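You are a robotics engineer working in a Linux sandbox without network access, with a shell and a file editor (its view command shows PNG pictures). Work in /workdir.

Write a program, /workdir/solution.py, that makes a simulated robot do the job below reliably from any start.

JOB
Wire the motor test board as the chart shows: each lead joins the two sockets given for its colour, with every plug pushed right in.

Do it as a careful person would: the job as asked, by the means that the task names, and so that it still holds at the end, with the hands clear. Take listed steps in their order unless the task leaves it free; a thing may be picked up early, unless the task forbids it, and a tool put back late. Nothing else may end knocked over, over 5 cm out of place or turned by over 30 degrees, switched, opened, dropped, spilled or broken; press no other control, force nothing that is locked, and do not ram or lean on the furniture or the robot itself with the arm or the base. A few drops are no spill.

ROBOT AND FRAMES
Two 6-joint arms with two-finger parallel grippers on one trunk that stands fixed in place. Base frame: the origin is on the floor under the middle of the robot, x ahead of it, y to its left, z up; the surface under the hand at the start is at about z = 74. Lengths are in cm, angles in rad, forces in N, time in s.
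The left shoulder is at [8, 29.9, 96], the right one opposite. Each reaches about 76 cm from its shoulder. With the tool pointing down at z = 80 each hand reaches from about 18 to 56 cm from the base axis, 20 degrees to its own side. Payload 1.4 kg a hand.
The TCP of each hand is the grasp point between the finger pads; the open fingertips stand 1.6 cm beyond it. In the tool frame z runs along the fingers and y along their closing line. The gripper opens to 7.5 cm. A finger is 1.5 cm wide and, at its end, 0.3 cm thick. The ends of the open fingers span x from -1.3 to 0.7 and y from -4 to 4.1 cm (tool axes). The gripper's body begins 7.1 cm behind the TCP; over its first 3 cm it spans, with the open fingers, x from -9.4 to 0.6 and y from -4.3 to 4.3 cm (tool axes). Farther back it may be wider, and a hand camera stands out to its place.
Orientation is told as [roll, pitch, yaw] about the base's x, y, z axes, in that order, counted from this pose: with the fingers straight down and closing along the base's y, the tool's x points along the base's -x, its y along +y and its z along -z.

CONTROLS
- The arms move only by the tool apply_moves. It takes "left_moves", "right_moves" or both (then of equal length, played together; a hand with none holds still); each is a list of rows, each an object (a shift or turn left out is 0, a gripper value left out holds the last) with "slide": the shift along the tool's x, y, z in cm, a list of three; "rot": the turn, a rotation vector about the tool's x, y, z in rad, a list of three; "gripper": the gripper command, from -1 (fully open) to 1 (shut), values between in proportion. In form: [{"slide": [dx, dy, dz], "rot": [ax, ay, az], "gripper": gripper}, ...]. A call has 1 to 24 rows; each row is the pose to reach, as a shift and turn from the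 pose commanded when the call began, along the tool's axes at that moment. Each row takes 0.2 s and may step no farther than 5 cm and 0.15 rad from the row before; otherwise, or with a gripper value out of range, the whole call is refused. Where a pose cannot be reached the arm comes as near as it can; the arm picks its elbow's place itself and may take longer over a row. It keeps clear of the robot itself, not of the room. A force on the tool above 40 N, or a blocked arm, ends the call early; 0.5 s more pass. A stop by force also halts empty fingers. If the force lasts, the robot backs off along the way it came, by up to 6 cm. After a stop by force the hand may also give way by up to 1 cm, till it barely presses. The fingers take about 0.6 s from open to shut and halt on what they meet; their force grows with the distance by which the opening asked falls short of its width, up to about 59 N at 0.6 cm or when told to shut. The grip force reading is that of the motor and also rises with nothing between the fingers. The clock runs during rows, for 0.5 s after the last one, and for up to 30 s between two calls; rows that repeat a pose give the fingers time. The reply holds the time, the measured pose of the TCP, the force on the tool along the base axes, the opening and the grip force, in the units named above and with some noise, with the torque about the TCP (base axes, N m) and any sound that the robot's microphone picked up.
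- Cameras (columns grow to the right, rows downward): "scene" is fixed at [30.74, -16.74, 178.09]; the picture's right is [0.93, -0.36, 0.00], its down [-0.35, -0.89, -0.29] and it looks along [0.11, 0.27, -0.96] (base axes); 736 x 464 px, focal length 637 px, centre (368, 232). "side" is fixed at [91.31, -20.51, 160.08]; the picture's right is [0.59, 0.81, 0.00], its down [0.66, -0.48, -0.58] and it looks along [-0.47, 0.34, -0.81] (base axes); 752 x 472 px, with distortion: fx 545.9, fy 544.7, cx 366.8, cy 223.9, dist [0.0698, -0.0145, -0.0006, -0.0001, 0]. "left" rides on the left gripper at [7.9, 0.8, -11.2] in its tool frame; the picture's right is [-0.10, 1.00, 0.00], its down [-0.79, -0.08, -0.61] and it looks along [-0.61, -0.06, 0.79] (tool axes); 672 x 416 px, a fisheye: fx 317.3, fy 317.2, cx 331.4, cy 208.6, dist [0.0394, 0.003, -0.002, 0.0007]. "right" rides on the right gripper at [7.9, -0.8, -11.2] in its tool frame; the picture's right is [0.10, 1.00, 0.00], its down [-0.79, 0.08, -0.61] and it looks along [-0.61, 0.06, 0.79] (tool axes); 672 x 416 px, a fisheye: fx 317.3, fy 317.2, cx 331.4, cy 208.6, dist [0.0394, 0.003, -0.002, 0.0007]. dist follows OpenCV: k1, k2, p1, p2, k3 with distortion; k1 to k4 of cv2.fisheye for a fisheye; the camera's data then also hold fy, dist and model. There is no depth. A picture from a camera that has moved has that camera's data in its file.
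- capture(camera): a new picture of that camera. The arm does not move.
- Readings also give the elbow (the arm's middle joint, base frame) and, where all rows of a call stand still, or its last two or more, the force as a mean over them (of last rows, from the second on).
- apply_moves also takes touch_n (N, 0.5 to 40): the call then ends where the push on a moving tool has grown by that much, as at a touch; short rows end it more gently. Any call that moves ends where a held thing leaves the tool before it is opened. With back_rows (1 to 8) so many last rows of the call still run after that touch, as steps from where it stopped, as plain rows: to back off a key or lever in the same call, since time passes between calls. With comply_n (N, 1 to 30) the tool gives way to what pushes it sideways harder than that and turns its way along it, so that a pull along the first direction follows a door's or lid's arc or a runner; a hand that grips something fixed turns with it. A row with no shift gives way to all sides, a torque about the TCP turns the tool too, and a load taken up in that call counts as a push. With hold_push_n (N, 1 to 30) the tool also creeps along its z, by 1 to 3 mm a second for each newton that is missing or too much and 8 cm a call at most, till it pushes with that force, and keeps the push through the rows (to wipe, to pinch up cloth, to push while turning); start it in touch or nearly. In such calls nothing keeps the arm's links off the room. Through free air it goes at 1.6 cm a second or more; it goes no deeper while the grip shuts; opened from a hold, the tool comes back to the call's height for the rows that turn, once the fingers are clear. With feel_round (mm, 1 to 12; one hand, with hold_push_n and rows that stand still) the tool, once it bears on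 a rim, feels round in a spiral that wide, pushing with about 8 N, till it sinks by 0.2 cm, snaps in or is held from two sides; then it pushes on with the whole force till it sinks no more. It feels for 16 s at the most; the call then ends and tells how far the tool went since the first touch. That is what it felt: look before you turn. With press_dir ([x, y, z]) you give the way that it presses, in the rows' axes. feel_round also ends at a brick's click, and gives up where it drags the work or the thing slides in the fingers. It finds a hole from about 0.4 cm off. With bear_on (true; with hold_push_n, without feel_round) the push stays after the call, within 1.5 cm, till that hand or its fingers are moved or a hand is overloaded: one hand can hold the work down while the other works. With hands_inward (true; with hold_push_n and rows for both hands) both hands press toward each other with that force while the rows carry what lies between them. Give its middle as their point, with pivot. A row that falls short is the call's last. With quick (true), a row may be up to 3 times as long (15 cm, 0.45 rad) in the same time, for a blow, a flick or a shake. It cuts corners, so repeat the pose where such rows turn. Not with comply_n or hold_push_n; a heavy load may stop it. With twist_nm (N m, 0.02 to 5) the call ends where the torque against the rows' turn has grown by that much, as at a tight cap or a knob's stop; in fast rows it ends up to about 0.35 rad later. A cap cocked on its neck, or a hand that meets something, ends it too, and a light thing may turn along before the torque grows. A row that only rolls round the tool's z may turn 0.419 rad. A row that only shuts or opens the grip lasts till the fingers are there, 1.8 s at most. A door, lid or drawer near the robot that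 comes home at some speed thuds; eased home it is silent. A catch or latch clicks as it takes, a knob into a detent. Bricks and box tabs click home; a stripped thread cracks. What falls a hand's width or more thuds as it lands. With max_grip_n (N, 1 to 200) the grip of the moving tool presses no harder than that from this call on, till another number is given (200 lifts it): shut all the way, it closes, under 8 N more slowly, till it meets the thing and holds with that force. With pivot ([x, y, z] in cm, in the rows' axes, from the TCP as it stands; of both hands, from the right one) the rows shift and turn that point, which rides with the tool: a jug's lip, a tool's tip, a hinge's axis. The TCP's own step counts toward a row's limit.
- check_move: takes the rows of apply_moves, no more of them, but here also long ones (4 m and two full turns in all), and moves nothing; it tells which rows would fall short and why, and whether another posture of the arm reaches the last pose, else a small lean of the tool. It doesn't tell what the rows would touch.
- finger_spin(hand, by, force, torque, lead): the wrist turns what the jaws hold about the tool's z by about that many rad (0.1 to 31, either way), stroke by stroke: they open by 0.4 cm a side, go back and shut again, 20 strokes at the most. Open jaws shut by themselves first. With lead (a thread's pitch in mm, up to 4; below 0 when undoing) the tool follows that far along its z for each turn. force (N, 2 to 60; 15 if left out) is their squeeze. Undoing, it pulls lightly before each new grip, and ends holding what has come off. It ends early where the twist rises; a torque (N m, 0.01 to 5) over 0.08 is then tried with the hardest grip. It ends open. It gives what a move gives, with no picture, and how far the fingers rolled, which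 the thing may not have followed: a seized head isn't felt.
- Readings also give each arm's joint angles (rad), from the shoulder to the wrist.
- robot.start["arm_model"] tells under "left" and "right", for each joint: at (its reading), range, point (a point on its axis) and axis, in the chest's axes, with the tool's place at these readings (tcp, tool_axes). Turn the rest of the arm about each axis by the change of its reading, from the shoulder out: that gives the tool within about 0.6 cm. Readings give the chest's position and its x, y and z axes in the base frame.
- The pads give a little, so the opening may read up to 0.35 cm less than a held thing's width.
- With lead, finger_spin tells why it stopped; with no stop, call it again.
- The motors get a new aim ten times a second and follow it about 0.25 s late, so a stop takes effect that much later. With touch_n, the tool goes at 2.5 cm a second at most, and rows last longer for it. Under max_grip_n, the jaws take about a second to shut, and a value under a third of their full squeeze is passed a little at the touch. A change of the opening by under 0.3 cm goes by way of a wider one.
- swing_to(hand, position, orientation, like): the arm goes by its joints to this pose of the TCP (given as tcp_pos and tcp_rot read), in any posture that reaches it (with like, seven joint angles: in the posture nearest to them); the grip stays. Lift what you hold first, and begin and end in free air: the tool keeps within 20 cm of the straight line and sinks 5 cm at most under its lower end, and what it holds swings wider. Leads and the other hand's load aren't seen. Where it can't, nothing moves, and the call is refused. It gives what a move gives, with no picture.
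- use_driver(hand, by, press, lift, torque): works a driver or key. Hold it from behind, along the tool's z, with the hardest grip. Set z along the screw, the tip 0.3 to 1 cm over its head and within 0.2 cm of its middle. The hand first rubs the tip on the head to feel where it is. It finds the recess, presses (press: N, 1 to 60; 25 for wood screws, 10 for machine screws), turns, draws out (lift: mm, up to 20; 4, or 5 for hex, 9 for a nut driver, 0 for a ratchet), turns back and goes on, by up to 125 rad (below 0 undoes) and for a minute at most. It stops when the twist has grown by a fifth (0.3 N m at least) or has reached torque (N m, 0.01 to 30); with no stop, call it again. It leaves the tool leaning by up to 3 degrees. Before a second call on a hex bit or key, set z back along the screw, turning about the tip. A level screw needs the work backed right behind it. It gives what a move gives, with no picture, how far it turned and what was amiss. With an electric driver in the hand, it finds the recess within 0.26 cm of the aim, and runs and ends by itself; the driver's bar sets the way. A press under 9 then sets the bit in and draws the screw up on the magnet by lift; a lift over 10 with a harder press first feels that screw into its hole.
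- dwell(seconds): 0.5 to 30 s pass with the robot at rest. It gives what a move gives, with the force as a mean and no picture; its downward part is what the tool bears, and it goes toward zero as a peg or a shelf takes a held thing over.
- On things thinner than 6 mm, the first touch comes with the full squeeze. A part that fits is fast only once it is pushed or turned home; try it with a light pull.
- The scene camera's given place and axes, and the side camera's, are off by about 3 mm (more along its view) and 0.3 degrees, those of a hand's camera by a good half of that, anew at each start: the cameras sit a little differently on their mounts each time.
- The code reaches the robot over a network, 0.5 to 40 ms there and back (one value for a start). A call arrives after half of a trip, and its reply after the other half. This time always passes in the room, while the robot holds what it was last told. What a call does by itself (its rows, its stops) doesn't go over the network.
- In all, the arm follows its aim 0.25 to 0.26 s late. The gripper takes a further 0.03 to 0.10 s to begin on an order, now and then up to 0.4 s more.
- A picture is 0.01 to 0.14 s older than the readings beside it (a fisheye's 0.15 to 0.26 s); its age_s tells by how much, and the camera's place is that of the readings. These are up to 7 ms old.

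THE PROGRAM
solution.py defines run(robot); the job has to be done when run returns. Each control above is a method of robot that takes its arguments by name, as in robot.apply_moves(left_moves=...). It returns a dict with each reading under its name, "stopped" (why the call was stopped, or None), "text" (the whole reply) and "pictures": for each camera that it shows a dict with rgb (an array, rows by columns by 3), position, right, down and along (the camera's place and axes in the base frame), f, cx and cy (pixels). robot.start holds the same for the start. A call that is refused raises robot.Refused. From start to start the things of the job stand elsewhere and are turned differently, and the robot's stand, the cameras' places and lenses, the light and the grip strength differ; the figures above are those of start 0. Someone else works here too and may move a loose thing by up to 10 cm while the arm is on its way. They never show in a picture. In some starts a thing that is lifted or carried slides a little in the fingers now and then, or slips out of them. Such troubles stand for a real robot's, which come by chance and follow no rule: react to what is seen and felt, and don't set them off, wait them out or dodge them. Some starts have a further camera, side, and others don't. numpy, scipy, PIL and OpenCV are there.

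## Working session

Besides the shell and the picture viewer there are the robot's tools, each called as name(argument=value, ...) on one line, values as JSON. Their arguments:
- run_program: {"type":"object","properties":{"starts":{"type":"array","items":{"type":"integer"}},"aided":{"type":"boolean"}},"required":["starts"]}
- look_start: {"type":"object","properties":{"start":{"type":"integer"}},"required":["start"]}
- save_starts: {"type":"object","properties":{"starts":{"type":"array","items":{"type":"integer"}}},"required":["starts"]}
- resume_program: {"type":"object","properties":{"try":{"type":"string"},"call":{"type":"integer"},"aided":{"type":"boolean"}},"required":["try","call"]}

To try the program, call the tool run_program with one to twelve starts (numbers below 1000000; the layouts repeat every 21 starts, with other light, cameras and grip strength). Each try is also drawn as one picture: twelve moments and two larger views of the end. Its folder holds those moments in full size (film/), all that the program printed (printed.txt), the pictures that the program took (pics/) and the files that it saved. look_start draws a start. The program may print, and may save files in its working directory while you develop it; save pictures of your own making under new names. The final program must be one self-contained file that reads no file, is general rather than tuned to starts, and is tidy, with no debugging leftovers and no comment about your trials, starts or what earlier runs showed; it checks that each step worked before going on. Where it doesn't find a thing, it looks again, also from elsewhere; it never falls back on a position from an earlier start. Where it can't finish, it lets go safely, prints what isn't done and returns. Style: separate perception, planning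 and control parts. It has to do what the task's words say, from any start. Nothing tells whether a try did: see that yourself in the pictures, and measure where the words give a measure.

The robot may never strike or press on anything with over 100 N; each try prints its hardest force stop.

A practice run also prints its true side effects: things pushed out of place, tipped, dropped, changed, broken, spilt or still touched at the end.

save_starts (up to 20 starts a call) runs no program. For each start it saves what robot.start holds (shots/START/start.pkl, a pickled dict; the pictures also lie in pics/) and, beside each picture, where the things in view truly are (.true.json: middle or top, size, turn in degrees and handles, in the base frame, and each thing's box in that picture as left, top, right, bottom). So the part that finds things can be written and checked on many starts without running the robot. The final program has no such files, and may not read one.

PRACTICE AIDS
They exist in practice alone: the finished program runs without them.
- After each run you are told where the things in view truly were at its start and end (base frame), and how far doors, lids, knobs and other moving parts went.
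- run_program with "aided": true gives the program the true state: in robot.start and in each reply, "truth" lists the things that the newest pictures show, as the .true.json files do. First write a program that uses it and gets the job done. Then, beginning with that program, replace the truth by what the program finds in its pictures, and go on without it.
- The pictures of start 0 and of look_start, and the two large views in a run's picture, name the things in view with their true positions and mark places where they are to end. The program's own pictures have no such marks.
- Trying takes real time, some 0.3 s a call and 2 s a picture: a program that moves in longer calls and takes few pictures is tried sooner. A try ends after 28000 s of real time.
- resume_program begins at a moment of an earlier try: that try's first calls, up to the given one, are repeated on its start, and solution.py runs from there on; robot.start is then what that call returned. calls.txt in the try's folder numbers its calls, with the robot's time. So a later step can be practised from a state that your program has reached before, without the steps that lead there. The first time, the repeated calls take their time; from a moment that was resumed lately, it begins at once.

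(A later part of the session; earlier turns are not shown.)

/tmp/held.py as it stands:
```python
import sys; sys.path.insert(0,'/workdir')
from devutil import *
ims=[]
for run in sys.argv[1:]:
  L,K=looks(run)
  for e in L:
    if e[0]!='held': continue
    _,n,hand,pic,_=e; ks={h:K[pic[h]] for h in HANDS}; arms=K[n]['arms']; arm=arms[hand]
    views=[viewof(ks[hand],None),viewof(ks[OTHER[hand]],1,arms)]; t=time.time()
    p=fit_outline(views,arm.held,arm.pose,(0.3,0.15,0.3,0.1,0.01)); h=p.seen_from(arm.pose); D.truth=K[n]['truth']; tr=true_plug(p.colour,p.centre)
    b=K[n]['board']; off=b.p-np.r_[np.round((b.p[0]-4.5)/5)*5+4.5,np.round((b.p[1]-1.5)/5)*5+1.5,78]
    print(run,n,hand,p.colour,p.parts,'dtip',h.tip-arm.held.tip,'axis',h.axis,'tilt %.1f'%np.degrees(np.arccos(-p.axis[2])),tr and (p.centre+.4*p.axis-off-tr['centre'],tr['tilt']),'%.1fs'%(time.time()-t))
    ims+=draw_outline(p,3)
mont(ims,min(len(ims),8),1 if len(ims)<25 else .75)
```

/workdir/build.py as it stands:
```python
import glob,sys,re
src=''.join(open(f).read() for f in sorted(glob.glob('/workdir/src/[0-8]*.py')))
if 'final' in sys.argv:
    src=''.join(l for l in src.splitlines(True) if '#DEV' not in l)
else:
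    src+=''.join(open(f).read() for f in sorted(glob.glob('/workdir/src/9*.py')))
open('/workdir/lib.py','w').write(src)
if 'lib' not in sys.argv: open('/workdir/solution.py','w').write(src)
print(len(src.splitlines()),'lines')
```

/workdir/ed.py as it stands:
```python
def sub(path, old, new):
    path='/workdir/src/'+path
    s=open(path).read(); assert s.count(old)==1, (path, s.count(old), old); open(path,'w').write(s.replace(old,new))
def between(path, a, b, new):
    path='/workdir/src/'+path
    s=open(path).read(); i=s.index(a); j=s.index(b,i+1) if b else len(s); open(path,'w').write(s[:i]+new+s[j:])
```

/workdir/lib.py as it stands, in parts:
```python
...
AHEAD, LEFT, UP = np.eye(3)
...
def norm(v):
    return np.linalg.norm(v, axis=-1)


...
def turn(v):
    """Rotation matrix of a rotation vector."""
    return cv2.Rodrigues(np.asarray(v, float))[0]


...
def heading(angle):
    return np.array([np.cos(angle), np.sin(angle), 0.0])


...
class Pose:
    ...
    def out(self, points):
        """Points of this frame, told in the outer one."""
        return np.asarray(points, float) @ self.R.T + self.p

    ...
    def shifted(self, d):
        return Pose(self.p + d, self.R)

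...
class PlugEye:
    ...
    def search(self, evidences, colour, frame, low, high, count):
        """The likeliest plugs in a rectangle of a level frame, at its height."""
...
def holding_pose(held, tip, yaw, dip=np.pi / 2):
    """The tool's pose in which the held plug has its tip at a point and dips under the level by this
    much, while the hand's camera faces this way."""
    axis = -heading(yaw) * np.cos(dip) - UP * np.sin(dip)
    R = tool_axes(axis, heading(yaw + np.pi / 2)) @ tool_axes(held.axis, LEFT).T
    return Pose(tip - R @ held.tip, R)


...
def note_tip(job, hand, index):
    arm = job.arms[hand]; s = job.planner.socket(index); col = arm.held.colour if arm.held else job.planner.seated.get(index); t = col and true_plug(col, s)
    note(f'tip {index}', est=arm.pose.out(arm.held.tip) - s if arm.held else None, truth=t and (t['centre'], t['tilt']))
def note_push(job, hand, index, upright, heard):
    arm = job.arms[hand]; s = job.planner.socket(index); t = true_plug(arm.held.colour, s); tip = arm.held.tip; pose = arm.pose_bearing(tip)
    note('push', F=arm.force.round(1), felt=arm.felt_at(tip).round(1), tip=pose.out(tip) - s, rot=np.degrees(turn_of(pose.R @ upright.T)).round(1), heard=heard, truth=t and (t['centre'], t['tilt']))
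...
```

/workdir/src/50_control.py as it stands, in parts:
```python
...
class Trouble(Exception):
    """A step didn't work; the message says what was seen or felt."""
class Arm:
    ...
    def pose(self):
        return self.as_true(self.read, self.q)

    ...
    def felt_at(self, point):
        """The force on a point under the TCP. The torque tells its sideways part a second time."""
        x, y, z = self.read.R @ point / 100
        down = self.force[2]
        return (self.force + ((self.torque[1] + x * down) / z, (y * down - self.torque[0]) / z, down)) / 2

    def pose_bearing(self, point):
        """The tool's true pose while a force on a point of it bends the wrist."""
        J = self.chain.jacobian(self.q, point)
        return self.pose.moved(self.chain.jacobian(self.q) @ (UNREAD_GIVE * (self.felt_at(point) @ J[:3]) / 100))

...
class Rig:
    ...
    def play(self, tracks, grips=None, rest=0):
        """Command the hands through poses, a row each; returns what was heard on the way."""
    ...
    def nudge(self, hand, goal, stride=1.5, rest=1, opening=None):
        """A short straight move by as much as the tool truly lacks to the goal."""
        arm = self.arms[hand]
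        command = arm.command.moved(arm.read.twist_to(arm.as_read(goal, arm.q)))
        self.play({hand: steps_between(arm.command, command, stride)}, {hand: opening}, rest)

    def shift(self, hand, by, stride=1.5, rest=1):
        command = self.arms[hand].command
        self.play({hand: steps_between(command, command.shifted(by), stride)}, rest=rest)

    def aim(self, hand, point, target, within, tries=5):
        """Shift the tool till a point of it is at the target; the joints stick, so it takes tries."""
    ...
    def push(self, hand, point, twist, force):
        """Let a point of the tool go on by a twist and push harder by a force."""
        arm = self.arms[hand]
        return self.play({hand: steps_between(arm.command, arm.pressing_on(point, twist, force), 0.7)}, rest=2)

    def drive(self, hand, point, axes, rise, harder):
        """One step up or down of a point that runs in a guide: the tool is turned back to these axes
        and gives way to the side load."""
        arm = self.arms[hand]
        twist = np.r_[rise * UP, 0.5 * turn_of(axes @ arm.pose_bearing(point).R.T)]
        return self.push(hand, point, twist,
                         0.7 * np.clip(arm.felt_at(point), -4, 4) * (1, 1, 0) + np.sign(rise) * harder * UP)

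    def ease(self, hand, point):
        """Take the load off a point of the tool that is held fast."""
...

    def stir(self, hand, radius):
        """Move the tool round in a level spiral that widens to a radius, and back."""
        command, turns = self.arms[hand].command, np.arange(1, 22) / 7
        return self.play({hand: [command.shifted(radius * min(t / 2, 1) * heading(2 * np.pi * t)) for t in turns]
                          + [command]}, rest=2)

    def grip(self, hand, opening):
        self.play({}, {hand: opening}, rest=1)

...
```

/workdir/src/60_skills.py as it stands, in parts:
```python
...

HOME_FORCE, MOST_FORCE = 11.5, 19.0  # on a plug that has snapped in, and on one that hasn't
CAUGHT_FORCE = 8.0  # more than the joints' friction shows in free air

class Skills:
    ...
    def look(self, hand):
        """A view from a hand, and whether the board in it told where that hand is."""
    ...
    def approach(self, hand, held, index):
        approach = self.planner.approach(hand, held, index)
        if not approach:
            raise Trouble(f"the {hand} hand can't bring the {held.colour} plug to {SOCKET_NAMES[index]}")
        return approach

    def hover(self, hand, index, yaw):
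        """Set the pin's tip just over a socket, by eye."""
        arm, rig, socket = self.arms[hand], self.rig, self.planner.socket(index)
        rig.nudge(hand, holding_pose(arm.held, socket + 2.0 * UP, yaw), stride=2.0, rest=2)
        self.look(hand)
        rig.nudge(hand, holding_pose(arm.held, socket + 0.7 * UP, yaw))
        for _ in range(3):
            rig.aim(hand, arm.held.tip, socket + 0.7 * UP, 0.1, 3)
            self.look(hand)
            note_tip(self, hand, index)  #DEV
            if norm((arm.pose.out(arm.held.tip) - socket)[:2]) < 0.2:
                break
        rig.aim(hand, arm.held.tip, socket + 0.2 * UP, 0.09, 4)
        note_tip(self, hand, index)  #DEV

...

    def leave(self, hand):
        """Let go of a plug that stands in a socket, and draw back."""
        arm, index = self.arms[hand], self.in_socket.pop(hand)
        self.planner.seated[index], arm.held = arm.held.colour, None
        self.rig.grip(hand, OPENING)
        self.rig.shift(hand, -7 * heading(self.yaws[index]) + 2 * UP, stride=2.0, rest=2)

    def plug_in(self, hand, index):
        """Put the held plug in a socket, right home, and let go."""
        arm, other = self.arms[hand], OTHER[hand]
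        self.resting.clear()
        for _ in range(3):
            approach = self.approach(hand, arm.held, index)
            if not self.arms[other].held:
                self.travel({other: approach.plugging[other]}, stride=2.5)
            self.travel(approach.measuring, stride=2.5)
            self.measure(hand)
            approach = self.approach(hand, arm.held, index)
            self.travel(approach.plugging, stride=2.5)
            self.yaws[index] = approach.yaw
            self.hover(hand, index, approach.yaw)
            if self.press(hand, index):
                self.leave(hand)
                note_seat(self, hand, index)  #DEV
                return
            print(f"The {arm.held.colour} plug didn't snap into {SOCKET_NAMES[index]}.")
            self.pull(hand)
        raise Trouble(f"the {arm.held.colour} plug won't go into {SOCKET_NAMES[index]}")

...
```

```bash
cd /workdir; python3 - <<'E'
import glob,re,collections
C=collections.defaultdict(list)
for d in sorted(glob.glob('runs/02[24]*')):
    for l in open(d+'/notes.txt'):
        if ' inhand ' in l: inh=l
        if ' tip ' in l[:30]: tip=l
        if 'SEAT' in l:
            m=re.search(r'\], (\d+)\)',tip); 
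            if not m: continue
            t=int(m[1]); C[l.split('SEAT')[1].split('truth')[0]].append(t)
            if t>=3: print(d[-7:],l.split()[0],l.split('SEAT')[1][:10],'hover tilt',t,inh[inh.index('inhand'):].strip()[:170])
for k in sorted(C): print(k,C[k])
E
cat src/23_outline.py
```

```text
start74 [146  4 yellow  hover tilt 4 inhand right s=0.48 parts=[0.48 0.48] dtip=[-0.26  0.02  0.16] tip=[2.62 0.02 2.96] pitch=32.98 tilt=2.88 truth=(array([ 0.22, -0.01, -0.09]), 1)
start74 [212  2 red tru hover tilt 3 inhand right s=0.48 parts=[0.54 0.48] dtip=[-0.09 -0.01  0.06] tip=[ 2.65 -0.01  2.92] pitch=31.91 tilt=1.76 truth=(array([ 0.14, -0.07, -0.06]), 1)
 0 red  [1, 1, 1, 0, 1, 1, 0]
 1 yellow  [1, 2, 1, 1, 1, 1, 1, 1]
 2 red  [1, 0, 0, 1, 3, 2, 0]
 3 black  [1, 1, 1, 1, 0, 2, 1, 1]
 4 yellow  [0, 1, 1, 2, 1, 4, 1, 0]
 5 green  [1, 1, 0, 0, 1, 1, 1, 0, 1]
 6 blue  [2, 1, 0, 0, 1, 1, 0]
 7 black  [1, 1, 0, 1, 1, 1, 1, 1]
 8 green  [2, 1, 1, 0, 0, 2, 1, 0]
 9 blue  [1, 0, 0, 1, 0, 1, 0]


# ----------------------------------------------------------------------------------------------
# Perception: a plug's outline, for one that is held or stands in a socket
# ----------------------------------------------------------------------------------------------

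def outline(sight):
    """Stretches of a plug's outline, as seen along this line of its own frame (x along the pin, y and
    z through the flats): their ends, and their outward normals."""
    rounding, stretches = 0.12, []
    core = np.array([BODY_LENGTH, BODY_WIDTH, BODY_WIDTH]) / 2 - rounding
    for edge, half, pieces in zip(np.eye(3), core, (3, 2, 2)):
        for normal in np.outer((1, -1), unit(cross(edge, sight))):
            middle = np.sign(normal) * core * (1 - edge) + rounding * normal
            marks = middle + np.outer(np.linspace(-half, half, pieces + 1), edge)
            stretches += [(a, b, normal) for a, b in zip(marks, marks[1:])]
    side, slant = unit(cross(AHEAD, sight)), sight[0] / norm(sight[1:])
    root, collar = BODY_LENGTH / 2 + 0.1 + 0.6 * max(slant, 0), BODY_LENGTH / 2 + 0.1 - 0.6 * min(slant, 0)
    for normal in (side, -side):
        marks = np.outer(np.linspace(root, PIN_TIP - 0.15, 3), AHEAD) + 0.2 * normal
        stretches += [(a, b, normal) for a, b in zip(marks, marks[1:])]
        stretches.append((0.31 * normal - collar * AHEAD,
                          0.24 * normal - (BODY_LENGTH / 2 + SLEEVE_LENGTH) * AHEAD, normal))
    forward = unit(AHEAD - sight * sight[0])
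    tip = (PIN_TIP - 0.2) * AHEAD + 0.18 * forward
    return np.array(stretches + [(tip - 0.12 * side, tip + 0.12 * side, forward)])


class OutlineView:
    """Tells how well a view shows edges along the outline of a plug near a given frame."""

    SAMPLES = 5
    INSIDE = np.array(list(itertools.product(np.linspace(-1.1, 1.1, 6), (-0.25, 0.25), (-0.25, 0.25))))

    def __init__(self, view, frame, colour, roll):
        self.view, rolled = view, turn(roll * AHEAD)
        a, b, normals = outline(unit(-frame.into(view.pose.p)) @ rolled).transpose(1, 0, 2) @ rolled.T
        self.points = a[:, None] + (b - a)[:, None] * ((np.arange(self.SAMPLES) + 0.5) / self.SAMPLES)[:, None]
        first, last, beside = (view.project(frame.out(p)) for p in (a, b, a + 0.1 * normals))
        across = unit((last - first) @ [[0, 1], [-1, 0]])
        self.normals = (across * np.sign(((beside - first) * across).sum(1))[:, None]).astype(np.float32)
        self.weights = norm(last - first)
        self.level = np.log(view.rgb.astype(np.float32) + 20)
        self.visible = cv2.blur((~view.hidden).astype(np.float32), (3, 3))
        self.foreign = np.dstack([unlike(view.rgb, colour) * self.visible, self.visible]).astype(np.float32)
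        self._slopes = {}

    def slopes(self, blur):
        if blur not in self._slopes:
            smooth = cv2.GaussianBlur(self.level, (0, 0), blur)
            self._slopes[blur] = [cv2.Sobel(smooth, -1, *way) * (self.visible * np.hypot(blur, 0.8) / 3.2)[..., None]
                                  for way in ((1, 0), (0, 1))]
        return self._slopes[blur]

    def strengths(self, origins, axes, blur):
        """For each pose and stretch, how clear an edge there is (0 to 1)."""
        points = origins[:, None] + self.points.reshape(-1, 3) @ axes.transpose(0, 2, 1)
        uv = self.view.project(points).astype(np.float32)
        dx, dy = (cv2.remap(slope, uv, None, cv2.INTER_LINEAR).reshape(len(uv), -1, self.SAMPLES, 3).mean(2)
                  for slope in self.slopes(blur))
        nx, ny = self.normals.T[..., None]
        step = np.maximum(norm(dx * nx + dy * ny) - 0.5 * norm(dx * ny - dy * nx), 0)
        return step / (step + 0.5)

    def miscoloured(self, origins, axes):
        """For each pose, how much of the body that is in view has another colour."""
        foreign, seen = self.view.sample(origins[:, None] + self.INSIDE @ axes.transpose(0, 2, 1), self.foreign).mean(1).T
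        return foreign / np.maximum(seen, 0.3)

    def extent(self, frame):
        """How much of the outline is in view, in pixels; no less than half of it."""
        in_view = self.view.sample(frame.out(self.points), self.visible).mean(1)
        return max(in_view @ self.weights, self.weights.sum() / 2)


def fit_outline(views, guess, tool, spread, roll=0.0):
    """The pose of a plug whose flats face along a tool's y, but for a roll. The guess is told in the
    tool's frame; the spread is how far off it may be, along the plug, across the fingers' gap and along
    it (cm), and in pitch and yaw."""
    frame = tool * Pose(guess.centre, np.roll(tool_axes(guess.axis, LEFT), 1, axis=1))
    eyes, spread = [OutlineView(view, frame, guess.colour, roll) for view in views], np.array(spread)
    scale = [eye.extent(frame) for eye in eyes]

    def poses_of(x):
        R = Rotation.from_rotvec(np.c_[0 * x[:, 0], x[:, 3:]]).as_matrix()
        return frame.out(x[:, :3] + 1.2 * (AHEAD - R[..., 0])), frame.R @ R

    def matches(x, blur):
        poses = poses_of(x)
        return np.array([eye.strengths(*poses, blur) @ eye.weights / s - 0.25 * eye.miscoloured(*poses)
                         for eye, s in zip(eyes, scale)])
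    random = np.random.default_rng(0)
    best = np.zeros((1, 5))
    for step, blur, count in ((1, 2.0, 3000), (0.4, 2.0, 900), (0.25, 1.3, 900), (0.15, 1.3, 600), (0.1, 0.7, 600),
                              (0.06, 0.7, 400), (0.03, 0.7, 400), (0.015, 0.7, 400)):
        trials = np.vstack([best, best[random.integers(len(best), size=count)]
                            + random.normal(size=(count, 5)) * spread * step])
        value = matches(trials, blur).mean(0) - 0.015 * np.log1p((trials / spread) ** 2).sum(1)
        best = trials[np.argsort(-value)[:count // 25]]
    (origin,), (axes,) = poses_of(best[:1])
    scores = [(eye.strengths(origin[None], axes[None], 0.7) @ eye.weights)[0] / eye.extent(Pose(origin, axes))
              - 0.25 * eye.miscoloured(origin[None], axes[None])[0] for eye in eyes]
    plug = Plug(guess.colour, origin, axes[:, 0], float(min(scores)))
    plug.parts, plug.dev = np.array(scores), (eyes, Pose(origin, axes))  #DEV
    return plug


def fit_held(views, guess, tool, opening):
    """The pose of a held plug, which may have slid in the fingers. If they are wider than its flats, it
    is held by its edges."""
    roll = np.interp(opening, (1.2, 1.4, 1.55), (0, 20, 45)) * DEG
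    return max((fit_outline(views, guess, tool, spread, way)
                for spread in ((0.3, 0.15, 0.3, 0.1, 0.01), (0.6, 0.15, 0.5, 0.22, 0.01)) for way in {roll, -roll}),
               key=lambda plug: plug.score)
```

```bash
cd /workdir; rm mode.txt; python3 - <<'E'
from ed import *
between('60_skills.py','    def hover(self','    def leave(self','''    def hover(self, hand, index):
        """Set the pin's tip a little over a socket, by eye."""
        arm, rig, socket, yaw = self.arms[hand], self.rig, self.planner.socket(index), self.yaws[index]
        over = socket - SKID * heading(yaw) + 0.7 * UP
        rig.nudge(hand, holding_pose(arm.held, socket + 2.0 * UP, yaw), stride=2.0, rest=2)
        self.look(hand)
        rig.nudge(hand, holding_pose(arm.held, over, yaw))
        for _ in range(3):
            rig.aim(hand, arm.held.tip, over, 0.1, 3)
            self.look(hand)
            note_tip(self, hand, index)  #DEV
            if norm((arm.pose.out(arm.held.tip) - over)[:2]) < 0.2:
                break

    def depth(self, hand):
        """How deep the held pin is in its socket."""
        tip = self.arms[hand].held.tip
        return (self.planner.socket(self.in_socket[hand]) - self.arms[hand].pose_bearing(tip).out(tip))[2]

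    def dip(self, hand, index, upright):
        """Lower the pin into the socket's mouth; where it meets the rim, lift it and try a little aside.
        Whether it went in."""
        arm, rig, tip = self.arms[hand], self.rig, self.arms[hand].held.tip
        self.in_socket[hand] = index
        for ahead, aside in DIPS:
            spot = self.planner.socket(index) + turn(self.yaws[index] * UP) @ (ahead - SKID, aside, 0.2)
            rig.aim(hand, tip, spot, 0.09, 4)
            note_tip(self, hand, index)  #DEV
            rig.shift(hand, -0.5 * UP, stride=0.3, rest=2)
            for _ in range(8):
                force, depth = arm.felt_at(tip)[2], self.depth(hand)
                note_push(self, hand, index, upright, "")  #DEV
                if depth > 0.6:
                    return True
                if force > (3.0 if depth < 0.3 else 9.0):
                    break
                rig.drive(hand, tip, upright, -0.2, 0.7 + 0.08 * force)
            rig.push(hand, tip, np.r_[(0.35 + max(depth, 0)) * UP, 0, 0, 0], arm.felt_at(tip))
        return False

    def press(self, hand, upright):
        """Push the plug home by steps, upright and free of side load, and wiggle it if it sticks. Whether
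        it snapped in."""
        arm, rig, tip = self.arms[hand], self.rig, self.arms[hand].held.tip
        heard, wiggled = "", False
        for _ in range(16):
            force = arm.felt_at(tip)[2]
            if force > (HOME_FORCE if "snap" in heard else MOST_FORCE):
                break
            if force > HOME_FORCE and not wiggled:
                heard, wiggled = heard + rig.wiggle(hand), True
            else:
                heard += rig.drive(hand, tip, upright, -0.2, 0.7 + 0.08 * force)
            note_push(self, hand, self.in_socket[hand], upright, heard)  #DEV
        rig.ease(hand, tip)
        note_push(self, hand, self.in_socket[hand], upright, heard)  #DEV
        return "snap" in heard

    def pull(self, hand):
        """Draw the held plug straight out of its socket."""
        arm = self.arms[hand]
        upright, tip = arm.pose.R, arm.held.tip
        for _ in range(20):
            note_push(self, hand, self.in_socket[hand], upright, "")  #DEV
            if self.depth(hand) < -0.3:
                del self.in_socket[hand]
                return self.rig.shift(hand, 1.5 * UP)
            if arm.felt_at(tip)[2] < -MOST_FORCE:
                break
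            self.rig.drive(hand, tip, upright, 0.35, 1.2)
        self.rig.ease(hand, tip)
        raise Trouble(f"the {arm.held.colour} plug doesn't come out of its socket")

''')
sub('60_skills.py','''            self.hover(hand, index, approach.yaw)
            if self.press(hand, index):
''','''            self.hover(hand, index)
            upright = arm.pose.R
            if self.dip(hand, index, upright) and self.press(hand, upright):
''')
sub('60_skills.py','''HOME_FORCE, MOST_FORCE = 11.5, 19.0  # on a plug that has snapped in, and on one that hasn't
''','''HOME_FORCE, MOST_FORCE = 14.0, 20.0  # on a plug that has snapped in, and on one that hasn't
SKID = 0.1  # a pin that is set down skids this far away from its hand, as the wrist gives
DIPS = sorted(itertools.product((0, -0.3, 0.3), (0, 0.22, -0.22, 0.44, -0.44)), key=norm)[:11]  # ahead, aside
''')
between('50_control.py','    def stir(self','    def grip(self','''    def wiggle(self, hand):
        """Move the tool round in a small level spiral, and back."""
        command, turns = self.arms[hand].command, np.arange(1, 22) / 7
        return self.play({hand: [command.shifted(0.25 * min(t / 2, 1) * heading(2 * np.pi * t)) for t in turns]
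                          + [command]}, rest=2)

''')
E
python3 build.py; cat > pr.py <<'E'
"press summary: per insertion"
import sys,glob,re
for d in sorted(glob.glob('/workdir/runs/'+sys.argv[1]+'*')):
    cur=[]; out=[]; dips=0; prev=''
    for l in open(d+'/notes.txt'):
        if ' inhand ' in l: inh=l; cur=[]; dips=0
        if ' push ' in l:
            cur.append(l)
            if ' tip ' in prev[:30]: dips+=1; tip=prev if dips==1 else tip
        if 'SEAT' in l:
            F=[float(re.search(r'F=\[([^\]]*)\]',c).group(1).split()[2]) for c in cur]; t=re.search(r'truth=\(\[([^\]]*)\]',l); tt=re.search(r'truth=\(\[([^\]]*)\], (\d+)',tip)
            e=[round(float(a)-float(b),1) for a,b in zip(tt.group(1).split(','),t.group(1).split(','))][:2] if t and tt else ''
            z=t and t.group(1).split(',')[2].strip()
            out.append(l.split('SEAT')[1].split()[0]+f":F{max(F,default=0):.0f}"+(f" dips{dips}{e}" if dips>1 else '')+(f" Z{z}" if z and z!='79.1' else '')+(f" tilt{tt[2]}" if tt and int(tt[2])>2 else '')+(f" s{re.search(r's=(\S+)',inh)[1]}" if float(re.search(r's=(\S+)',inh)[1])<.38 else ''))
        if '   ! ' in l or 'TROUBLE' in l or ('next' in l and 'place=None' not in l): out.append('\n      '+l.strip()[:200]+'\n')
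        prev=l
    print(d.split('/')[-1],'  '.join(out))
E
```

```text
2180 lines
```

run_program(starts=[78,79,83,73], aided=true)

```text
start 78: the program ran to its end; ended at 517 s after 368 calls; force stops 0; side effects: none; picture: runs/026_start78/film.png
truly, at the start (base frame, cm): blue test lead middle [30.7, -13.8, 74.3]; blue plug middle [30.2, 5.1, 74.6], turned -87.0 degrees; blue plug middle [30.9, -32.8, 74.6], turned -147.0 degrees; red test lead middle [34.7, -3.3, 74.3]; red plug middle [35.6, 15.7, 74.6], turned -5.0 degrees; red plug middle [33.5, -22.3, 74.6], turned -165.0 degrees; black test lead middle [38.5, -17.8, 74.3]; black plug middle [38.0, 1.2, 74.6], turned -61.0 degrees; black plug middle [38.7, -36.8, 74.6], turned -91.0 degrees; yellow test lead middle [45.2, -16.1, 74.3]; yellow plug middle [43.6, 2.7, 74.6], turned 152.0 degrees; yellow plug middle [48.7, -34.7, 74.6], turned 141.0 degrees; green test lead middle [47.1, -6.4, 74.3]; green plug middle [47.8, 12.6, 74.6], turned -176.0 degrees; green plug middle [46.1, -25.3, 74.6], turned 88.0 degrees; brown mailer left inner wall middle [41.3, -48.1, 74.1], turned to 0.0 degrees (shut 90.0, open 0.0)
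truly, at the end (base frame, cm): blue test lead middle [55.6, -23.2, 89.0]; blue plug middle [54.5, -16.0, 79.1], turned 179.0 degrees; blue plug middle [54.5, -29.8, 79.1], turned 0.0 degrees; red test lead middle [55.5, 7.8, 89.3]; red plug middle [54.5, 12.8, 79.1], turned 179.0 degrees; red plug middle [54.5, 3.2, 79.1], turned 0.0 degrees; black test lead middle [55.0, -10.9, 88.4]; black plug middle [54.5, -1.0, 79.1], turned 180.0 degrees; black plug middle [54.5, -20.2, 79.1], turned 0.0 degrees; yellow test lead middle [55.5, 0.5, 88.9]; yellow plug middle [54.5, 8.6, 79.1], turned 180.0 degrees; yellow plug middle [54.5, -6.4, 79.1], turned 1.0 degrees; green test lead middle [55.7, -18.6, 88.8]; green plug middle [54.5, -10.6, 79.1], turned -180.0 degrees; green plug middle [54.5, -25.6, 79.1], turned 0.0 degrees; toggle switch middle [60.5, -8.5, 79.3], turned to -18.0 degrees (shut -18.0, open 18.0)
truly, parts that move: brown mailer left inner wall turns from 90 (shut) to 0 (open) degrees: 0 at the start, 0 to 0 on the way, 0 at the end; toggle switch turns from -18 (shut) to 18 (open) degrees: -18 at the start, -18 to -18 on the way, -18 at the end
Chart: red joins FUSE IN and BATTERY +
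Chart: yellow joins FUSE OUT and SWITCH IN
Chart: green joins SWITCH OUT and METER +
Chart: blue joins MOTOR + and METER -
Chart: black joins BATTERY - and MOTOR -
All five leads are wired.

start 79: the program ran to its end; ended at 516 s after 375 calls; force stops 0; side effects: none; picture: runs/026_start79/film.png
truly, at the start (base frame, cm): blue test lead middle [30.2, 0.6, 74.3]; blue plug middle [26.2, 19.1, 74.6], turned -167.0 degrees; blue plug middle [34.1, -18.0, 74.6], turned 128.0 degrees; red test lead middle [32.0, 12.9, 74.3]; red plug middle [30.9, 31.8, 74.6], turned -4.0 degrees; red plug middle [29.7, -5.6, 74.6], turned 72.0 degrees; black test lead middle [34.0, 11.5, 74.3]; black plug middle [34.0, 30.5, 74.6], turned -43.0 degrees; black plug middle [33.6, -7.5, 74.6], turned -85.0 degrees; yellow test lead middle [38.3, 11.2, 74.3]; yellow plug middle [38.3, 30.2, 74.6], turned 19.0 degrees; yellow plug middle [38.2, -7.8, 74.6], turned 168.0 degrees; green test lead middle [42.6, 14.4, 74.3]; green plug middle [42.2, 33.4, 74.6], turned -61.0 degrees; green plug middle [42.8, -4.6, 74.6], turned -91.0 degrees; toggle switch middle [55.5, 11.5, 79.3], turned to -18.0 degrees (shut -18.0, open 18.0)
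truly, at the end (base frame, cm): blue test lead middle [50.7, -3.0, 89.1]; blue plug middle [49.5, 4.0, 79.1], turned 179.0 degrees; blue plug middle [49.5, -9.8, 79.1], turned 0.0 degrees; red test lead middle [51.0, 27.9, 89.2]; red plug middle [49.5, 32.8, 79.1], turned 179.0 degrees; red plug middle [49.5, 23.2, 79.1], turned 19.0 degrees; black test lead middle [50.7, 9.3, 88.4]; black plug middle [49.5, 19.0, 79.1], turned 180.0 degrees; black plug middle [49.5, -0.2, 79.1], turned 0.0 degrees; yellow test lead middle [51.5, 20.9, 88.7]; yellow plug middle [49.5, 28.6, 79.1], turned 179.0 degrees; yellow plug middle [49.5, 13.6, 79.1], turned 10.0 degrees; green test lead middle [50.8, 1.3, 88.8]; green plug middle [49.5, 9.4, 79.1], turned 179.0 degrees; green plug middle [49.5, -5.6, 79.1], turned 0.0 degrees; toggle switch middle [55.5, 11.5, 79.3], turned to -18.0 degrees (shut -18.0, open 18.0)
truly, parts that move: toggle switch turns from -18 (shut) to 18 (open) degrees: -18 at the start, -18 to -18 on the way, -18 at the end; brown mailer left inner wall turns from 90 (shut) to 0 (open) degrees: 0 at the start, 0 to 0 on the way, 0 at the end
Chart: red joins FUSE IN and BATTERY +
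Chart: yellow joins FUSE OUT and SWITCH IN
Chart: green joins SWITCH OUT and METER +
Chart: blue joins MOTOR + and METER -
Chart: black joins BATTERY - and MOTOR -
All five leads are wired.

start 83: the program ran to its end; ended at 635 s after 459 calls; force stops 0; side effects: none; picture: runs/026_start83/film.png
truly, at the start (base frame, cm): blue test lead middle [20.8, -1.2, 74.3]; blue plug middle [23.0, 17.6, 74.6], turned 129.0 degrees; blue plug middle [19.9, -20.0, 74.6], turned 35.0 degrees; red test lead middle [26.2, 6.8, 74.3]; red plug middle [25.6, 25.7, 74.6], turned -14.0 degrees; red plug middle [23.6, -11.8, 74.6], turned -120.0 degrees; black test lead middle [29.8, 7.7, 74.3]; black plug middle [30.0, 26.7, 74.6], turned -63.0 degrees; black plug middle [29.4, -11.3, 74.6], turned -93.0 degrees; yellow test lead middle [32.1, -0.1, 74.3]; yellow plug middle [32.7, 18.9, 74.6], turned 13.0 degrees; yellow plug middle [31.2, -19.1, 74.6], turned 169.0 degrees; green test lead middle [38.9, -0.2, 74.3]; green plug middle [37.4, 18.8, 74.6], turned -58.0 degrees; green plug middle [40.2, -19.1, 74.6], turned -88.0 degrees; toggle switch middle [50.5, 11.5, 79.3], turned to -18.0 degrees (shut -18.0, open 18.0)
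truly, at the end (base frame, cm): blue test lead middle [45.6, -3.0, 89.1]; blue plug middle [44.5, 4.0, 79.1], turned 179.0 degrees; blue plug middle [44.5, -9.8, 79.1], turned -1.0 degrees; red test lead middle [45.9, 27.9, 89.3]; red plug middle [44.5, 32.8, 79.1], turned 179.0 degrees; red plug middle [44.5, 23.2, 79.1], turned 20.0 degrees; black test lead middle [45.5, 9.2, 88.4]; black plug middle [44.5, 19.0, 79.1], turned 180.0 degrees; black plug middle [44.5, -0.2, 79.1], turned 0.0 degrees; yellow test lead middle [46.4, 21.0, 88.8]; yellow plug middle [44.5, 28.6, 79.1], turned 180.0 degrees; yellow plug middle [44.5, 13.6, 79.1], turned 9.0 degrees; green test lead middle [45.6, 1.2, 88.8]; green plug middle [44.5, 9.4, 79.1], turned 179.0 degrees; green plug middle [44.5, -5.6, 79.1], turned 0.0 degrees; toggle switch middle [50.5, 11.5, 79.3], turned to -18.0 degrees (shut -18.0, open 18.0)
truly, parts that move: toggle switch turns from -18 (shut) to 18 (open) degrees: -18 at the start, -18 to -18 on the way, -18 at the end; brown mailer left inner wall turns from 90 (shut) to 0 (open) degrees: 0 at the start, 0 to 0 on the way, 0 at the end
Chart: red joins FUSE IN and BATTERY +
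Chart: yellow joins FUSE OUT and SWITCH IN
Chart: green joins SWITCH OUT and METER +
Chart: blue joins MOTOR + and METER -
Chart: black joins BATTERY - and MOTOR -
Setback: the right hand has no room to take the blue plug
The blue plug didn't snap into METER -.
All five leads are wired.

start 73: the program ran to its end; ended at 561 s after 399 calls; force stops 0; side effects: none; picture: runs/026_start73/film.png
truly, at the start (base frame, cm): blue test lead middle [29.1, 12.4, 74.3]; blue plug middle [30.3, 31.4, 74.6], turned -92.0 degrees; blue plug middle [27.8, -6.5, 74.6], turned -152.0 degrees; red test lead middle [36.3, 1.6, 74.3]; red plug middle [35.9, 20.6, 74.6], turned -1.0 degrees; red plug middle [36.4, -17.4, 74.6], turned -161.0 degrees; black test lead middle [45.7, 0.3, 74.3]; black plug middle [45.3, 19.3, 74.6], turned -61.0 degrees; black plug middle [45.8, -18.7, 74.6], turned -91.0 degrees; yellow test lead middle [43.3, 9.0, 74.3]; yellow plug middle [42.7, 28.0, 74.6], turned 17.0 degrees; yellow plug middle [43.5, -10.0, 74.6], turned 172.0 degrees; green test lead middle [47.9, 11.0, 74.3]; green plug middle [47.4, 30.0, 74.6], turned -61.0 degrees; green plug middle [48.1, -8.0, 74.6], turned -91.0 degrees; toggle switch middle [60.5, 11.5, 79.3], turned to -18.0 degrees (shut -18.0, open 18.0)
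truly, at the end (base frame, cm): blue test lead middle [55.8, -3.1, 89.1]; blue plug middle [54.5, 4.0, 79.1], turned 180.0 degrees; blue plug middle [54.5, -9.8, 79.1], turned 0.0 degrees; red test lead middle [56.2, 27.8, 89.1]; red plug middle [54.5, 32.8, 79.1], turned 179.0 degrees; red plug middle [54.5, 23.2, 79.1], turned 19.0 degrees; black test lead middle [56.8, 9.4, 88.0]; black plug middle [54.5, 19.0, 79.1], turned 180.0 degrees; black plug middle [54.5, -0.2, 79.1], turned 0.0 degrees; yellow test lead middle [56.6, 20.8, 88.6]; yellow plug middle [54.5, 28.6, 79.1], turned 180.0 degrees; yellow plug middle [54.5, 13.6, 79.1], turned 0.0 degrees; green test lead middle [55.9, 1.6, 88.8]; green plug middle [54.5, 9.4, 79.1], turned 180.0 degrees; green plug middle [54.5, -5.6, 79.1], turned 0.0 degrees; toggle switch middle [60.5, 11.5, 79.3], turned to -18.0 degrees (shut -18.0, open 18.0)
truly, parts that move: toggle switch turns from -18 (shut) to 18 (open) degrees: -18 at the start, -18 to -18 on the way, -18 at the end; brown mailer left inner wall turns from 90 (shut) to 0 (open) degrees: 0 at the start, 0 to 0 on the way, 0 at the end
Chart: red joins FUSE IN and BATTERY +
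Chart: yellow joins FUSE OUT and SWITCH IN
Chart: green joins SWITCH OUT and METER +
Chart: blue joins MOTOR + and METER -
Chart: black joins BATTERY - and MOTOR -
All five leads are wired.
```

```bash
cd /workdir; python3 pr.py 026; awk '/next picks.*blue/{n++} n>=1' runs/026_start83/notes.txt | grep -v "found\| push " | cut -c1-200 | head -70
```

```text
026_start73 3:F16  7:F15  5:F16  8:F14  1:F20  4:F15  0:F20  2:F17 dips7[0.0, 0.1] tilt5  6:F18  9:F18
026_start78 5:F17  8:F15  1:F15  4:F14  3:F15  7:F17  0:F17  2:F18  6:F18 tilt5  9:F14
026_start79 5:F15  8:F14  1:F23  4:F17  3:F16  7:F15  0:F15  2:F16  6:F16  9:F14
026_start83 5:F18  8:F14  1:F18  4:F16  3:F21  7:F18  0:F15  2:F14  
      [308 t438 r674] TROUBLE what=the right hand has no room to take the blue plug
  6:F20  9:F14
[297 t420 r653] next picks={'left': 'blue', 'right': 'blue'} place=None
[299 t425 r658] close blue [22.6 17.2 74.6]h85 s0.89 e[-0.4 -0.   0. ]
[302 t429 r660] grasp grasp=[30 10  0] error=[ 0.06  0.06  0.3   0.01 -0.   -0.01]
[303 t430 r662] held opening=1.11 centre=[-0.24  0.3   1.52] axis=[0.84 0.16 0.51]
[306 t435 r670] look right NOFIX
[306 t435 r670] close blue [ 19.8 -18.5  74.6]h-106 s0.74 e[-0.1  0.1  0. ]
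[308 t438 r673] look right doubt=1.2 n=7 d=[ 0.11 -0.12 -0.27] a=[-0.26 -0.27 -0.39]
[308 t438 r674] close blue [ 20.  -18.8  74.7]h-109 s0.35 e[ 0.1 -0.2  0.1]
[308 t438 r674] close blue [ 14.4 -17.7  74.6]h-112 s0.51 e[-5.5  0.9  0. ]
[308 t438 r674] close blue [ 20.  -18.8  74.7]h-109 s0.34 e[ 0.1 -0.2  0.1]
[308 t438 r674] TROUBLE what=the right hand has no room to take the blue plug
[308 t438 r674] checkpoint
[315 t450 r688] look right doubt=1.2 n=9 d=[ 0.06  0.04 -0.19] a=[-0.03 -0.34 -0.34]
[318 t452 r693] next picks={'left': 'blue', 'right': 'blue'} place=None
[320 t458 r697] close blue [22.5 17.3 74.7]h96 s0.86 e[-0.3 -0.1  0.1]
[323 t461 r699] grasp grasp=[30  0  0] error=[ 0.06  0.05  0.3   0.01 -0.   -0.01]
[324 t462 r700] held opening=1.12 centre=[-0.35  0.16  1.46] axis=[ 0.85 -0.01  0.52]
[327 t467 r708] look right doubt=0.6 n=4 d=[ 0.2  -0.19 -0.05] a=[-0.35 -0.02 -0.21]
[327 t467 r708] close blue [ 19.9 -18.8  74.6]h-99 s0.88 e[ 0.1 -0.3  0. ]
[329 t470 r710] grasp grasp=[30  0 -8] error=[-0.03 -0.    0.03  0.   -0.    0.  ]
[330 t471 r711] held opening=1.13 centre=[ 0.02 -0.1   1.46] axis=[0.87 0.   0.5 ]
[334 t476 r725] inhand left s=0.43 parts=[0.51 0.43] dtip=[0.23 0.13 0.26] tip=[2.53 0.13 3.33] pitch=32.1 tilt=1.12 truth=(array([-0.22, -0.02, -0.05]), 1)
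[339 t482 r737] tip 6 est=[-0.15 -0.12  0.77] truth=([44.3, 3.9, 81.5], 1)
[342 t485 r742] tip 6 est=[-0.07  0.02  0.15] truth=([44.4, 4.0, 80.9], 1)
[357 t506 r776] SEAT 6 blue truth=([44.5, 4.0, 79.1], 1)
[360 t515 r789] look left doubt=1.2 n=7 d=[-0.06 -0.05  0.  ] a=[ 0.12  0.12 -0.03]
[361 t515 r791] inhand right s=0.48 parts=[0.69 0.48] dtip=[-0.16 -0.12  0.02] tip=[ 2.53 -0.12  3.03] pitch=29.51 tilt=1.15 truth=(array([-0.23, -0.05,  0.02]), 1)
[367 t522 r802] look right doubt=0.6 n=6 d=[ 0.22 -0.04 -0.06] a=[ 0.13 -0.27  0.34]
[367 t522 r802] tip 9 est=[ 0.13 -0.1   0.66] truth=([44.4, -9.9, 81.4], 0)
[370 t524 r806] look right doubt=1.2 n=7 d=[ 0.29 -0.14 -0.09] a=[0.13 0.1  0.58]
[370 t524 r806] tip 9 est=[ 0.12 -0.16  0.55] truth=([44.1, -10.0, 81.4], 0)
[373 t527 r810] look right doubt=0.6 n=6 d=[ 0.02  0.05 -0.01] a=[-0.02 -0.05 -0.2 ]
[373 t527 r810] tip 9 est=[-0.02 -0.    0.83] truth=([44.0, -9.8, 81.6], 0)
[375 t529 r813] tip 9 est=[-0.15  0.02  0.18] truth=([43.8, -9.9, 81.0], 0)
[380 t535 r819] tip 9 est=[-0.09  0.16  0.26] truth=([43.9, -9.8, 81.1], 1)
[385 t541 r825] tip 9 est=[-0.13 -0.16  0.21] truth=([43.7, -9.9, 81.1], 1)
[389 t546 r831] tip 9 est=[-0.47 -0.02  0.17] truth=([43.5, -10.0, 81.0], 1)
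[395 t554 r839] tip 9 est=[ 0.16 -0.06  0.16] truth=([44.0, -9.8, 81.0], 1)
[399 t559 r845] tip 9 est=[-0.32  0.25  0.22] truth=([43.6, -9.7, 81.1], 2)
[403 t564 r850] tip 9 est=[-0.32 -0.2   0.26] truth=([43.5, -10.0, 81.1], 2)
[408 t570 r857] tip 9 est=[0.2  0.22 0.32] truth=([44.2, -9.6, 81.2], 1)
[413 t576 r863] tip 9 est=[ 0.17 -0.28  0.23] truth=([44.0, -10.0, 81.1], 1)
[419 t584 r872] tip 9 est=[-0.08  0.36  0.23] truth=([43.9, -9.6, 81.1], 1)
[424 t590 r879] tip 9 est=[-0.08 -0.43  0.28] truth=([43.8, -10.2, 81.1], 2)
[433 t602 r894] look left doubt=1.2 n=8 d=[-0.03  0.07  0.07] a=[ 0.14 -0.04  0.08]
[434 t602 r896] inhand right s=0.48 parts=[0.71 0.48] dtip=[ 0.01 -0.   -0.05] tip=[ 2.54 -0.12  2.99] pitch=29.38 tilt=0.59 truth=(array([-0.3 , -0.08,  0.03]), 0)
[440 t609 r907] look right doubt=1.2 n=9 d=[ 0.18 -0.03 -0.02] a=[-0.01  0.    0.38]
[440 t609 r907] tip 9 est=[-0.   -0.01  0.72] truth=([44.3, -9.8, 81.5], 0)
[441 t610 r908] tip 9 est=[-0.08  0.04  0.14] truth=([44.2, -9.9, 80.9], 0)
[456 t630 r930] SEAT 9 blue truth=([44.5, -9.8, 79.1], 1)
[456 t630 r930] checkpoint
[459 t635 r935] end
```

```bash
cd /workdir; cat src/21_board.py lk.py held.py; python3 lk.py 026_start83 367,370,373,440 2 1
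```

```text
# ----------------------------------------------------------------------------------------------
# Perception: the board
# ----------------------------------------------------------------------------------------------

PAINTS = ((210, 205, 172), (50, 49, 47), (163, 163, 161), (80, 110, 140), (225, 148, 40))
LETTER_WIDTHS = {"E": 0.667, "F": 0.611, "I": 0.278, "M": 0.833, "O": 0.778, "S": 0.667,
                 "T": 0.611, "W": 0.944, "Y": 0.667, "+": 0.55, "-": 0.5}
SKETCH_STEP, SKETCH_CORNER = 0.05, np.array([4.5, 25.0])  # cm a pixel; the back left corner


def draw_word(canvas, word, x, y, size, room, ink):
    """Bold capitals, centred on a point of the board; size and room in cm."""
    widths = np.array([LETTER_WIDTHS.get(letter, 0.722) for letter in word])
    size = min(size, room / widths.sum())
    left = y + size * widths.sum() / 2
    for letter, width in zip(word, widths * size):
        glyph = np.zeros((220, 220), np.uint8)
        cv2.putText(glyph, letter, (30, 170), cv2.FONT_HERSHEY_SIMPLEX, 5, 255, 24)
        u, v, w, h = cv2.boundingRect(glyph)
        margin = size * (0.06 if letter in "BEFHINMRU" else 0.025)
        low, high = {"+": (-0.23, 0.27), "-": (0.04, 0.26)}.get(letter, (-0.36, 0.36))
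        v0, u0 = np.round((SKETCH_CORNER - (x + high * size, left - margin)) / SKETCH_STEP).astype(int)
        v1, u1 = np.round((SKETCH_CORNER - (x + low * size, left - width + margin)) / SKETCH_STEP).astype(int)
        cover = cv2.resize(glyph[v:v + h, u:u + w], (u1 - u0, v1 - v0), interpolation=cv2.INTER_AREA)
        canvas[v0:v1, u0:u1] += (cover[..., None] / 255) * (ink - canvas[v0:v1, u0:u1])
        left -= width


def sketch_board():
    """The modules' tops from above: red, green, blue and where that much is known."""
    x, y = np.meshgrid(SKETCH_CORNER[0] - SKETCH_STEP * (np.arange(170) + 0.5),
                       SKETCH_CORNER[1] - SKETCH_STEP * (np.arange(1000) + 0.5), indexing="ij")
    canvas, known = np.full(x.shape + (3,), 55.0), np.zeros(x.shape)
    for k, (name, marks, paint) in enumerate(zip(MODULES, TERMINALS, PAINTS)):
        middle = SOCKETS[2 * k:2 * k + 2, 1].mean()
        top = (np.abs(y - middle) < 4.2) & (x > -3.0)
        canvas[top], known[top & (x < 3.8)] = paint, 255
        ink = np.full(3, 25.0 if paint[0] > 200 else 240.0)
        draw_word(canvas, name, 2.82, middle, 1.8, 7.1, ink)
        for socket, mark, ring in zip(SOCKETS[2 * k:], marks, ((180, 55, 50), (40, 40, 38))):
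            draw_word(canvas, mark, -1.82, socket[1], 1.8 if mark.isalpha() else 2.3, 2.9, ink)
            radius = np.hypot(x, y - socket[1])
            for limit, colour in ((0.76, (225, 220, 210)), (0.65, ring), (0.2, (20, 18, 18))):
                canvas[radius < limit] = colour
    return cv2.GaussianBlur(np.dstack([canvas, known]).astype(np.float32), (0, 0), 1.0)


class BoardEye:
    """Matches a sketch of the board to pictures."""

    # Patches of the sketch: x, y and their half sizes.
    WHOLE = [(0.4, y, 3.4, 4.2) for y in SOCKETS[:, 1].reshape(5, 2).mean(1)]
    FINE = ([(0, y, 1.05, 1.2) for y in SOCKETS[:, 1]] + [(-1.85, y, 0.9, 1.7) for y in SOCKETS[:, 1]]
            + [(2.8, y + d, 0.95, 1.35) for _, y, _, _ in WHOLE for d in (2.4, 0, -2.4)])

    def __init__(self):
        self.sketch = sketch_board()

    def _draw(self, view, board):
        """The sketch as this camera would see it."""
        camera = board.inv() * view.pose
        rays = view.fine_rays() @ camera.R.T.astype(np.float32)
        reach = np.float32(camera.p[2]) / np.maximum(-rays[..., 2:], 1e-4)
        spots = (np.float32(SKETCH_CORNER - camera.p[:2]) - rays[..., :2] * reach) / SKETCH_STEP - 0.5
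        drawn = cv2.remap(self.sketch, np.clip(spots[..., ::-1], -9, 9999), None, cv2.INTER_LINEAR)
        drawn = cv2.resize(drawn, view.rgb.shape[1::-1], interpolation=cv2.INTER_AREA)
        known = ((drawn[..., 3] > 250) & ~view.hidden).astype(np.float32)
        return cv2.GaussianBlur(np.ascontiguousarray(drawn[..., :3]), (0, 0), 0.7), known

    def _match(self, view, board, patches, radius, least):
        """Board points of the patches that are found within a radius (pixels), and their pixels."""
        drawn, known = self._draw(view, board)
        photo = cv2.copyMakeBorder(view.rgb.astype(np.float32), *[radius] * 4, cv2.BORDER_REPLICATE)
        points, pixels = [], []
        for x, y, dx, dy in patches:
            outline = view.project(board.out([(x + a * dx, y + b * dy, 0) for a, b in
                                              ((1, 1), (1, -1), (-1, -1), (-1, 1))]))
            u0, v0 = np.maximum(np.floor(outline.min(0)), 0).astype(int)
            u1, v1 = np.minimum(np.ceil(outline.max(0)) + 1, view.rgb.shape[1::-1]).astype(int)
            if min(u1 - u0, v1 - v0) < 4:
                continue
            mask = np.zeros((v1 - v0, u1 - u0), np.float32)
            cv2.fillConvexPoly(mask, np.round(outline - (u0, v0)).astype(np.int32), 1.0)
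            mask *= known[v0:v1, u0:u1]
            if mask.sum() < max(40, 0.5 * cv2.contourArea(outline.astype(np.float32))):
                continue
            scores = np.nan_to_num(cv2.matchTemplate(
                photo[v0:v1 + 2 * radius, u0:u1 + 2 * radius], drawn[v0:v1, u0:u1],
                cv2.TM_CCOEFF_NORMED, mask=mask), nan=0, posinf=0, neginf=0)
            shift = peak_of(scores, least)
            if shift is not None:
                points.append((x, y, 0))
                pixels.append(view.project(board.out(points[-1])) + shift - radius)
        return np.reshape(points, (-1, 3)), np.reshape(pixels, (-1, 2))

    def empty_sockets(self, views, board):
        """The sockets that one of these views shows plainly, with nothing in them."""
        patches = [(0, y, 0.9, 0.9) for y in SOCKETS[:, 1]]
        return {int(norm(SOCKETS - point).argmin()) for view in views
                for point in self._match(view, board, patches, 2, 0.8)[0]}

    def locate(self, view):
        """The board's pose from a picture of all of it, and how many patches bear it out."""
        x, y = np.meshgrid(np.arange(75, 25, -0.25), np.arange(55, -55, -0.25), indexing="ij")
        small = cv2.resize(self.sketch[15:150, :, :3], None, fx=0.2, fy=0.2, interpolation=cv2.INTER_AREA)
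        best, board = -1, None
        for yaw in np.arange(-24, 25, 2) * DEG:
            frame = Pose((BENCH_Z + PANEL_HEIGHT) * UP, turn(yaw * UP))
            flat = view.sample(frame.out(np.dstack([x, y, 0 * x]))).astype(np.float32)
            _, score, _, (u, v) = cv2.minMaxLoc(cv2.matchTemplate(flat, small, cv2.TM_CCOEFF_NORMED))
            if score > best:
                corner = np.r_[SKETCH_CORNER - (15 * SKETCH_STEP + 0.125, 0.125), 0]
                best, board = score, frame * Pose(np.array([x[v, u], y[v, u], 0]) - corner, np.eye(3))
        for radius in (5, 3):
            points, pixels = self._match(view, board, self.FINE, radius, 0.5)
            if len(points) < 8:
                return board, 0
            fit = least_squares(lambda d: (view.project(board.moved(np.r_[d[:2], 0, 0, 0, d[2]]).out(points))
                                           - pixels).ravel(), np.zeros(3), loss="cauchy")
            board = board.moved(np.r_[fit.x[:2], 0, 0, 0, fit.x[2]])
        return board, int((norm(fit.fun.reshape(-1, 2)) < 1.2).sum())

    def agree(self, views):
        """The board's pose from several views: the mean of those that are near the best."""
        found = [self.locate(view) for view in views]
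        best = max(found, key=lambda item: item[1])[0]
        twists = np.array([best.twist_to(board) for board, _ in found])
        weights = np.array([support + 0.1 for _, support in found]) * (norm(twists[:, :3]) < 3)
        return best.moved(weights @ twists / weights.sum())

    def fix(self, view, board, doubt):
        """The view with its camera where the board shows it to be, or None. The doubt scales how
        far that may be from where it is thought to be."""
        spread = np.array([0.4] * 3 + [0.015] * 3) * doubt
        twist, seen = np.zeros(6), view
        stages = ((self.WHOLE, int(14 * doubt), 0.4, 3.0), (self.FINE, 7, 0.55, 0.8), (self.FINE, 3, 0.55, 0.35))
        for patches, radius, least, noise in stages:
            points, pixels = self._match(seen, board, patches, radius, least)
            if not len(points):
                continue

            def errors(d):
                e = (view.at(view.pose.moved(d)).project(board.out(points)) - pixels) / noise
                size = norm(e)[:, None] + 1e-9
                return np.r_[(e * np.sqrt(4 * np.log1p(size ** 2 / 4)) / size).ravel(), d / spread]
            fit = least_squares(errors, twist, x_scale=spread)
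            twist, seen = fit.x, view.at(view.pose.moved(fit.x))
        good = norm(seen.project(board.out(points)) - pixels) < 1.0
        seen.dev = (points, pixels, good)  #DEV
        return seen if good.sum() >= (7 if doubt > 1 else 4) and np.ptp(points[good, 0]) > 1 else None


def peak_of(scores, least):
    """Column and row of the best score, to a part of a pixel; None if it is poor or at the rim."""
    _, best, _, (u, v) = cv2.minMaxLoc(scores)
    if best < least or not (0 < u < scores.shape[1] - 1 and 0 < v < scores.shape[0] - 1):
        return None
    return np.array([at + 0.5 * (a - c) / (a - 2 * b + c - 1e-9)
                     for at, (a, b, c) in ((u, scores[v, u - 1:u + 2]), (v, scores[v - 1:v + 2, u]))])
import sys; from devutil import *
L,K=looks(sys.argv[1]); ns=[int(a) for a in sys.argv[2].split(',')] if sys.argv[2]!='-' else list(K)[-6:]
ks=[K[min(K,key=lambda k:abs(k-n))] for n in ns]
mont([k['file'] for k in ks],int(sys.argv[3]),float(sys.argv[4]),labels=[f"{k['n']} {k['hand']}" for k in ks])
"held.py run:call ... -> refit and draw"
import sys; from devutil import *
def views_of(L,K,n):
    e=[e for e in L if e[0]=='held' and e[1]==n][0]; hand=e[2]; ks={h:K[e[3][h]] for h in HANDS}; arms=ks['right']['arms']
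    V={h:viewof(ks[h],None) if h==hand else viewof(ks[h],1,arms) for h in HANDS}
    return hand,arms[hand],V,ks,Plug(arms[hand].held.colour,*e[4])
if __name__=='__main__':
    rows=[]
    for a in sys.argv[1:]:
        run,n=a.split(':'); L,K=looks(run); hand,arm,V,ks,old=views_of(L,K,int(n)); ims=[]
        for spread in ((0.3, 0.15, 0.3, 0.1, 0.01), (0.6, 0.15, 0.5, 0.22, 0.01)):
            p=fit_outline(list(V.values()),arm.held,arm.pose,spread); print(a,p.parts,p.seen_from(arm.pose).tip-arm.held.tip); ims+=draw_outline(p,3,55,65)
        rows.append(np.hstack(ims))
    cv2.imwrite('/workdir/v/a.png',np.vstack(rows))
```

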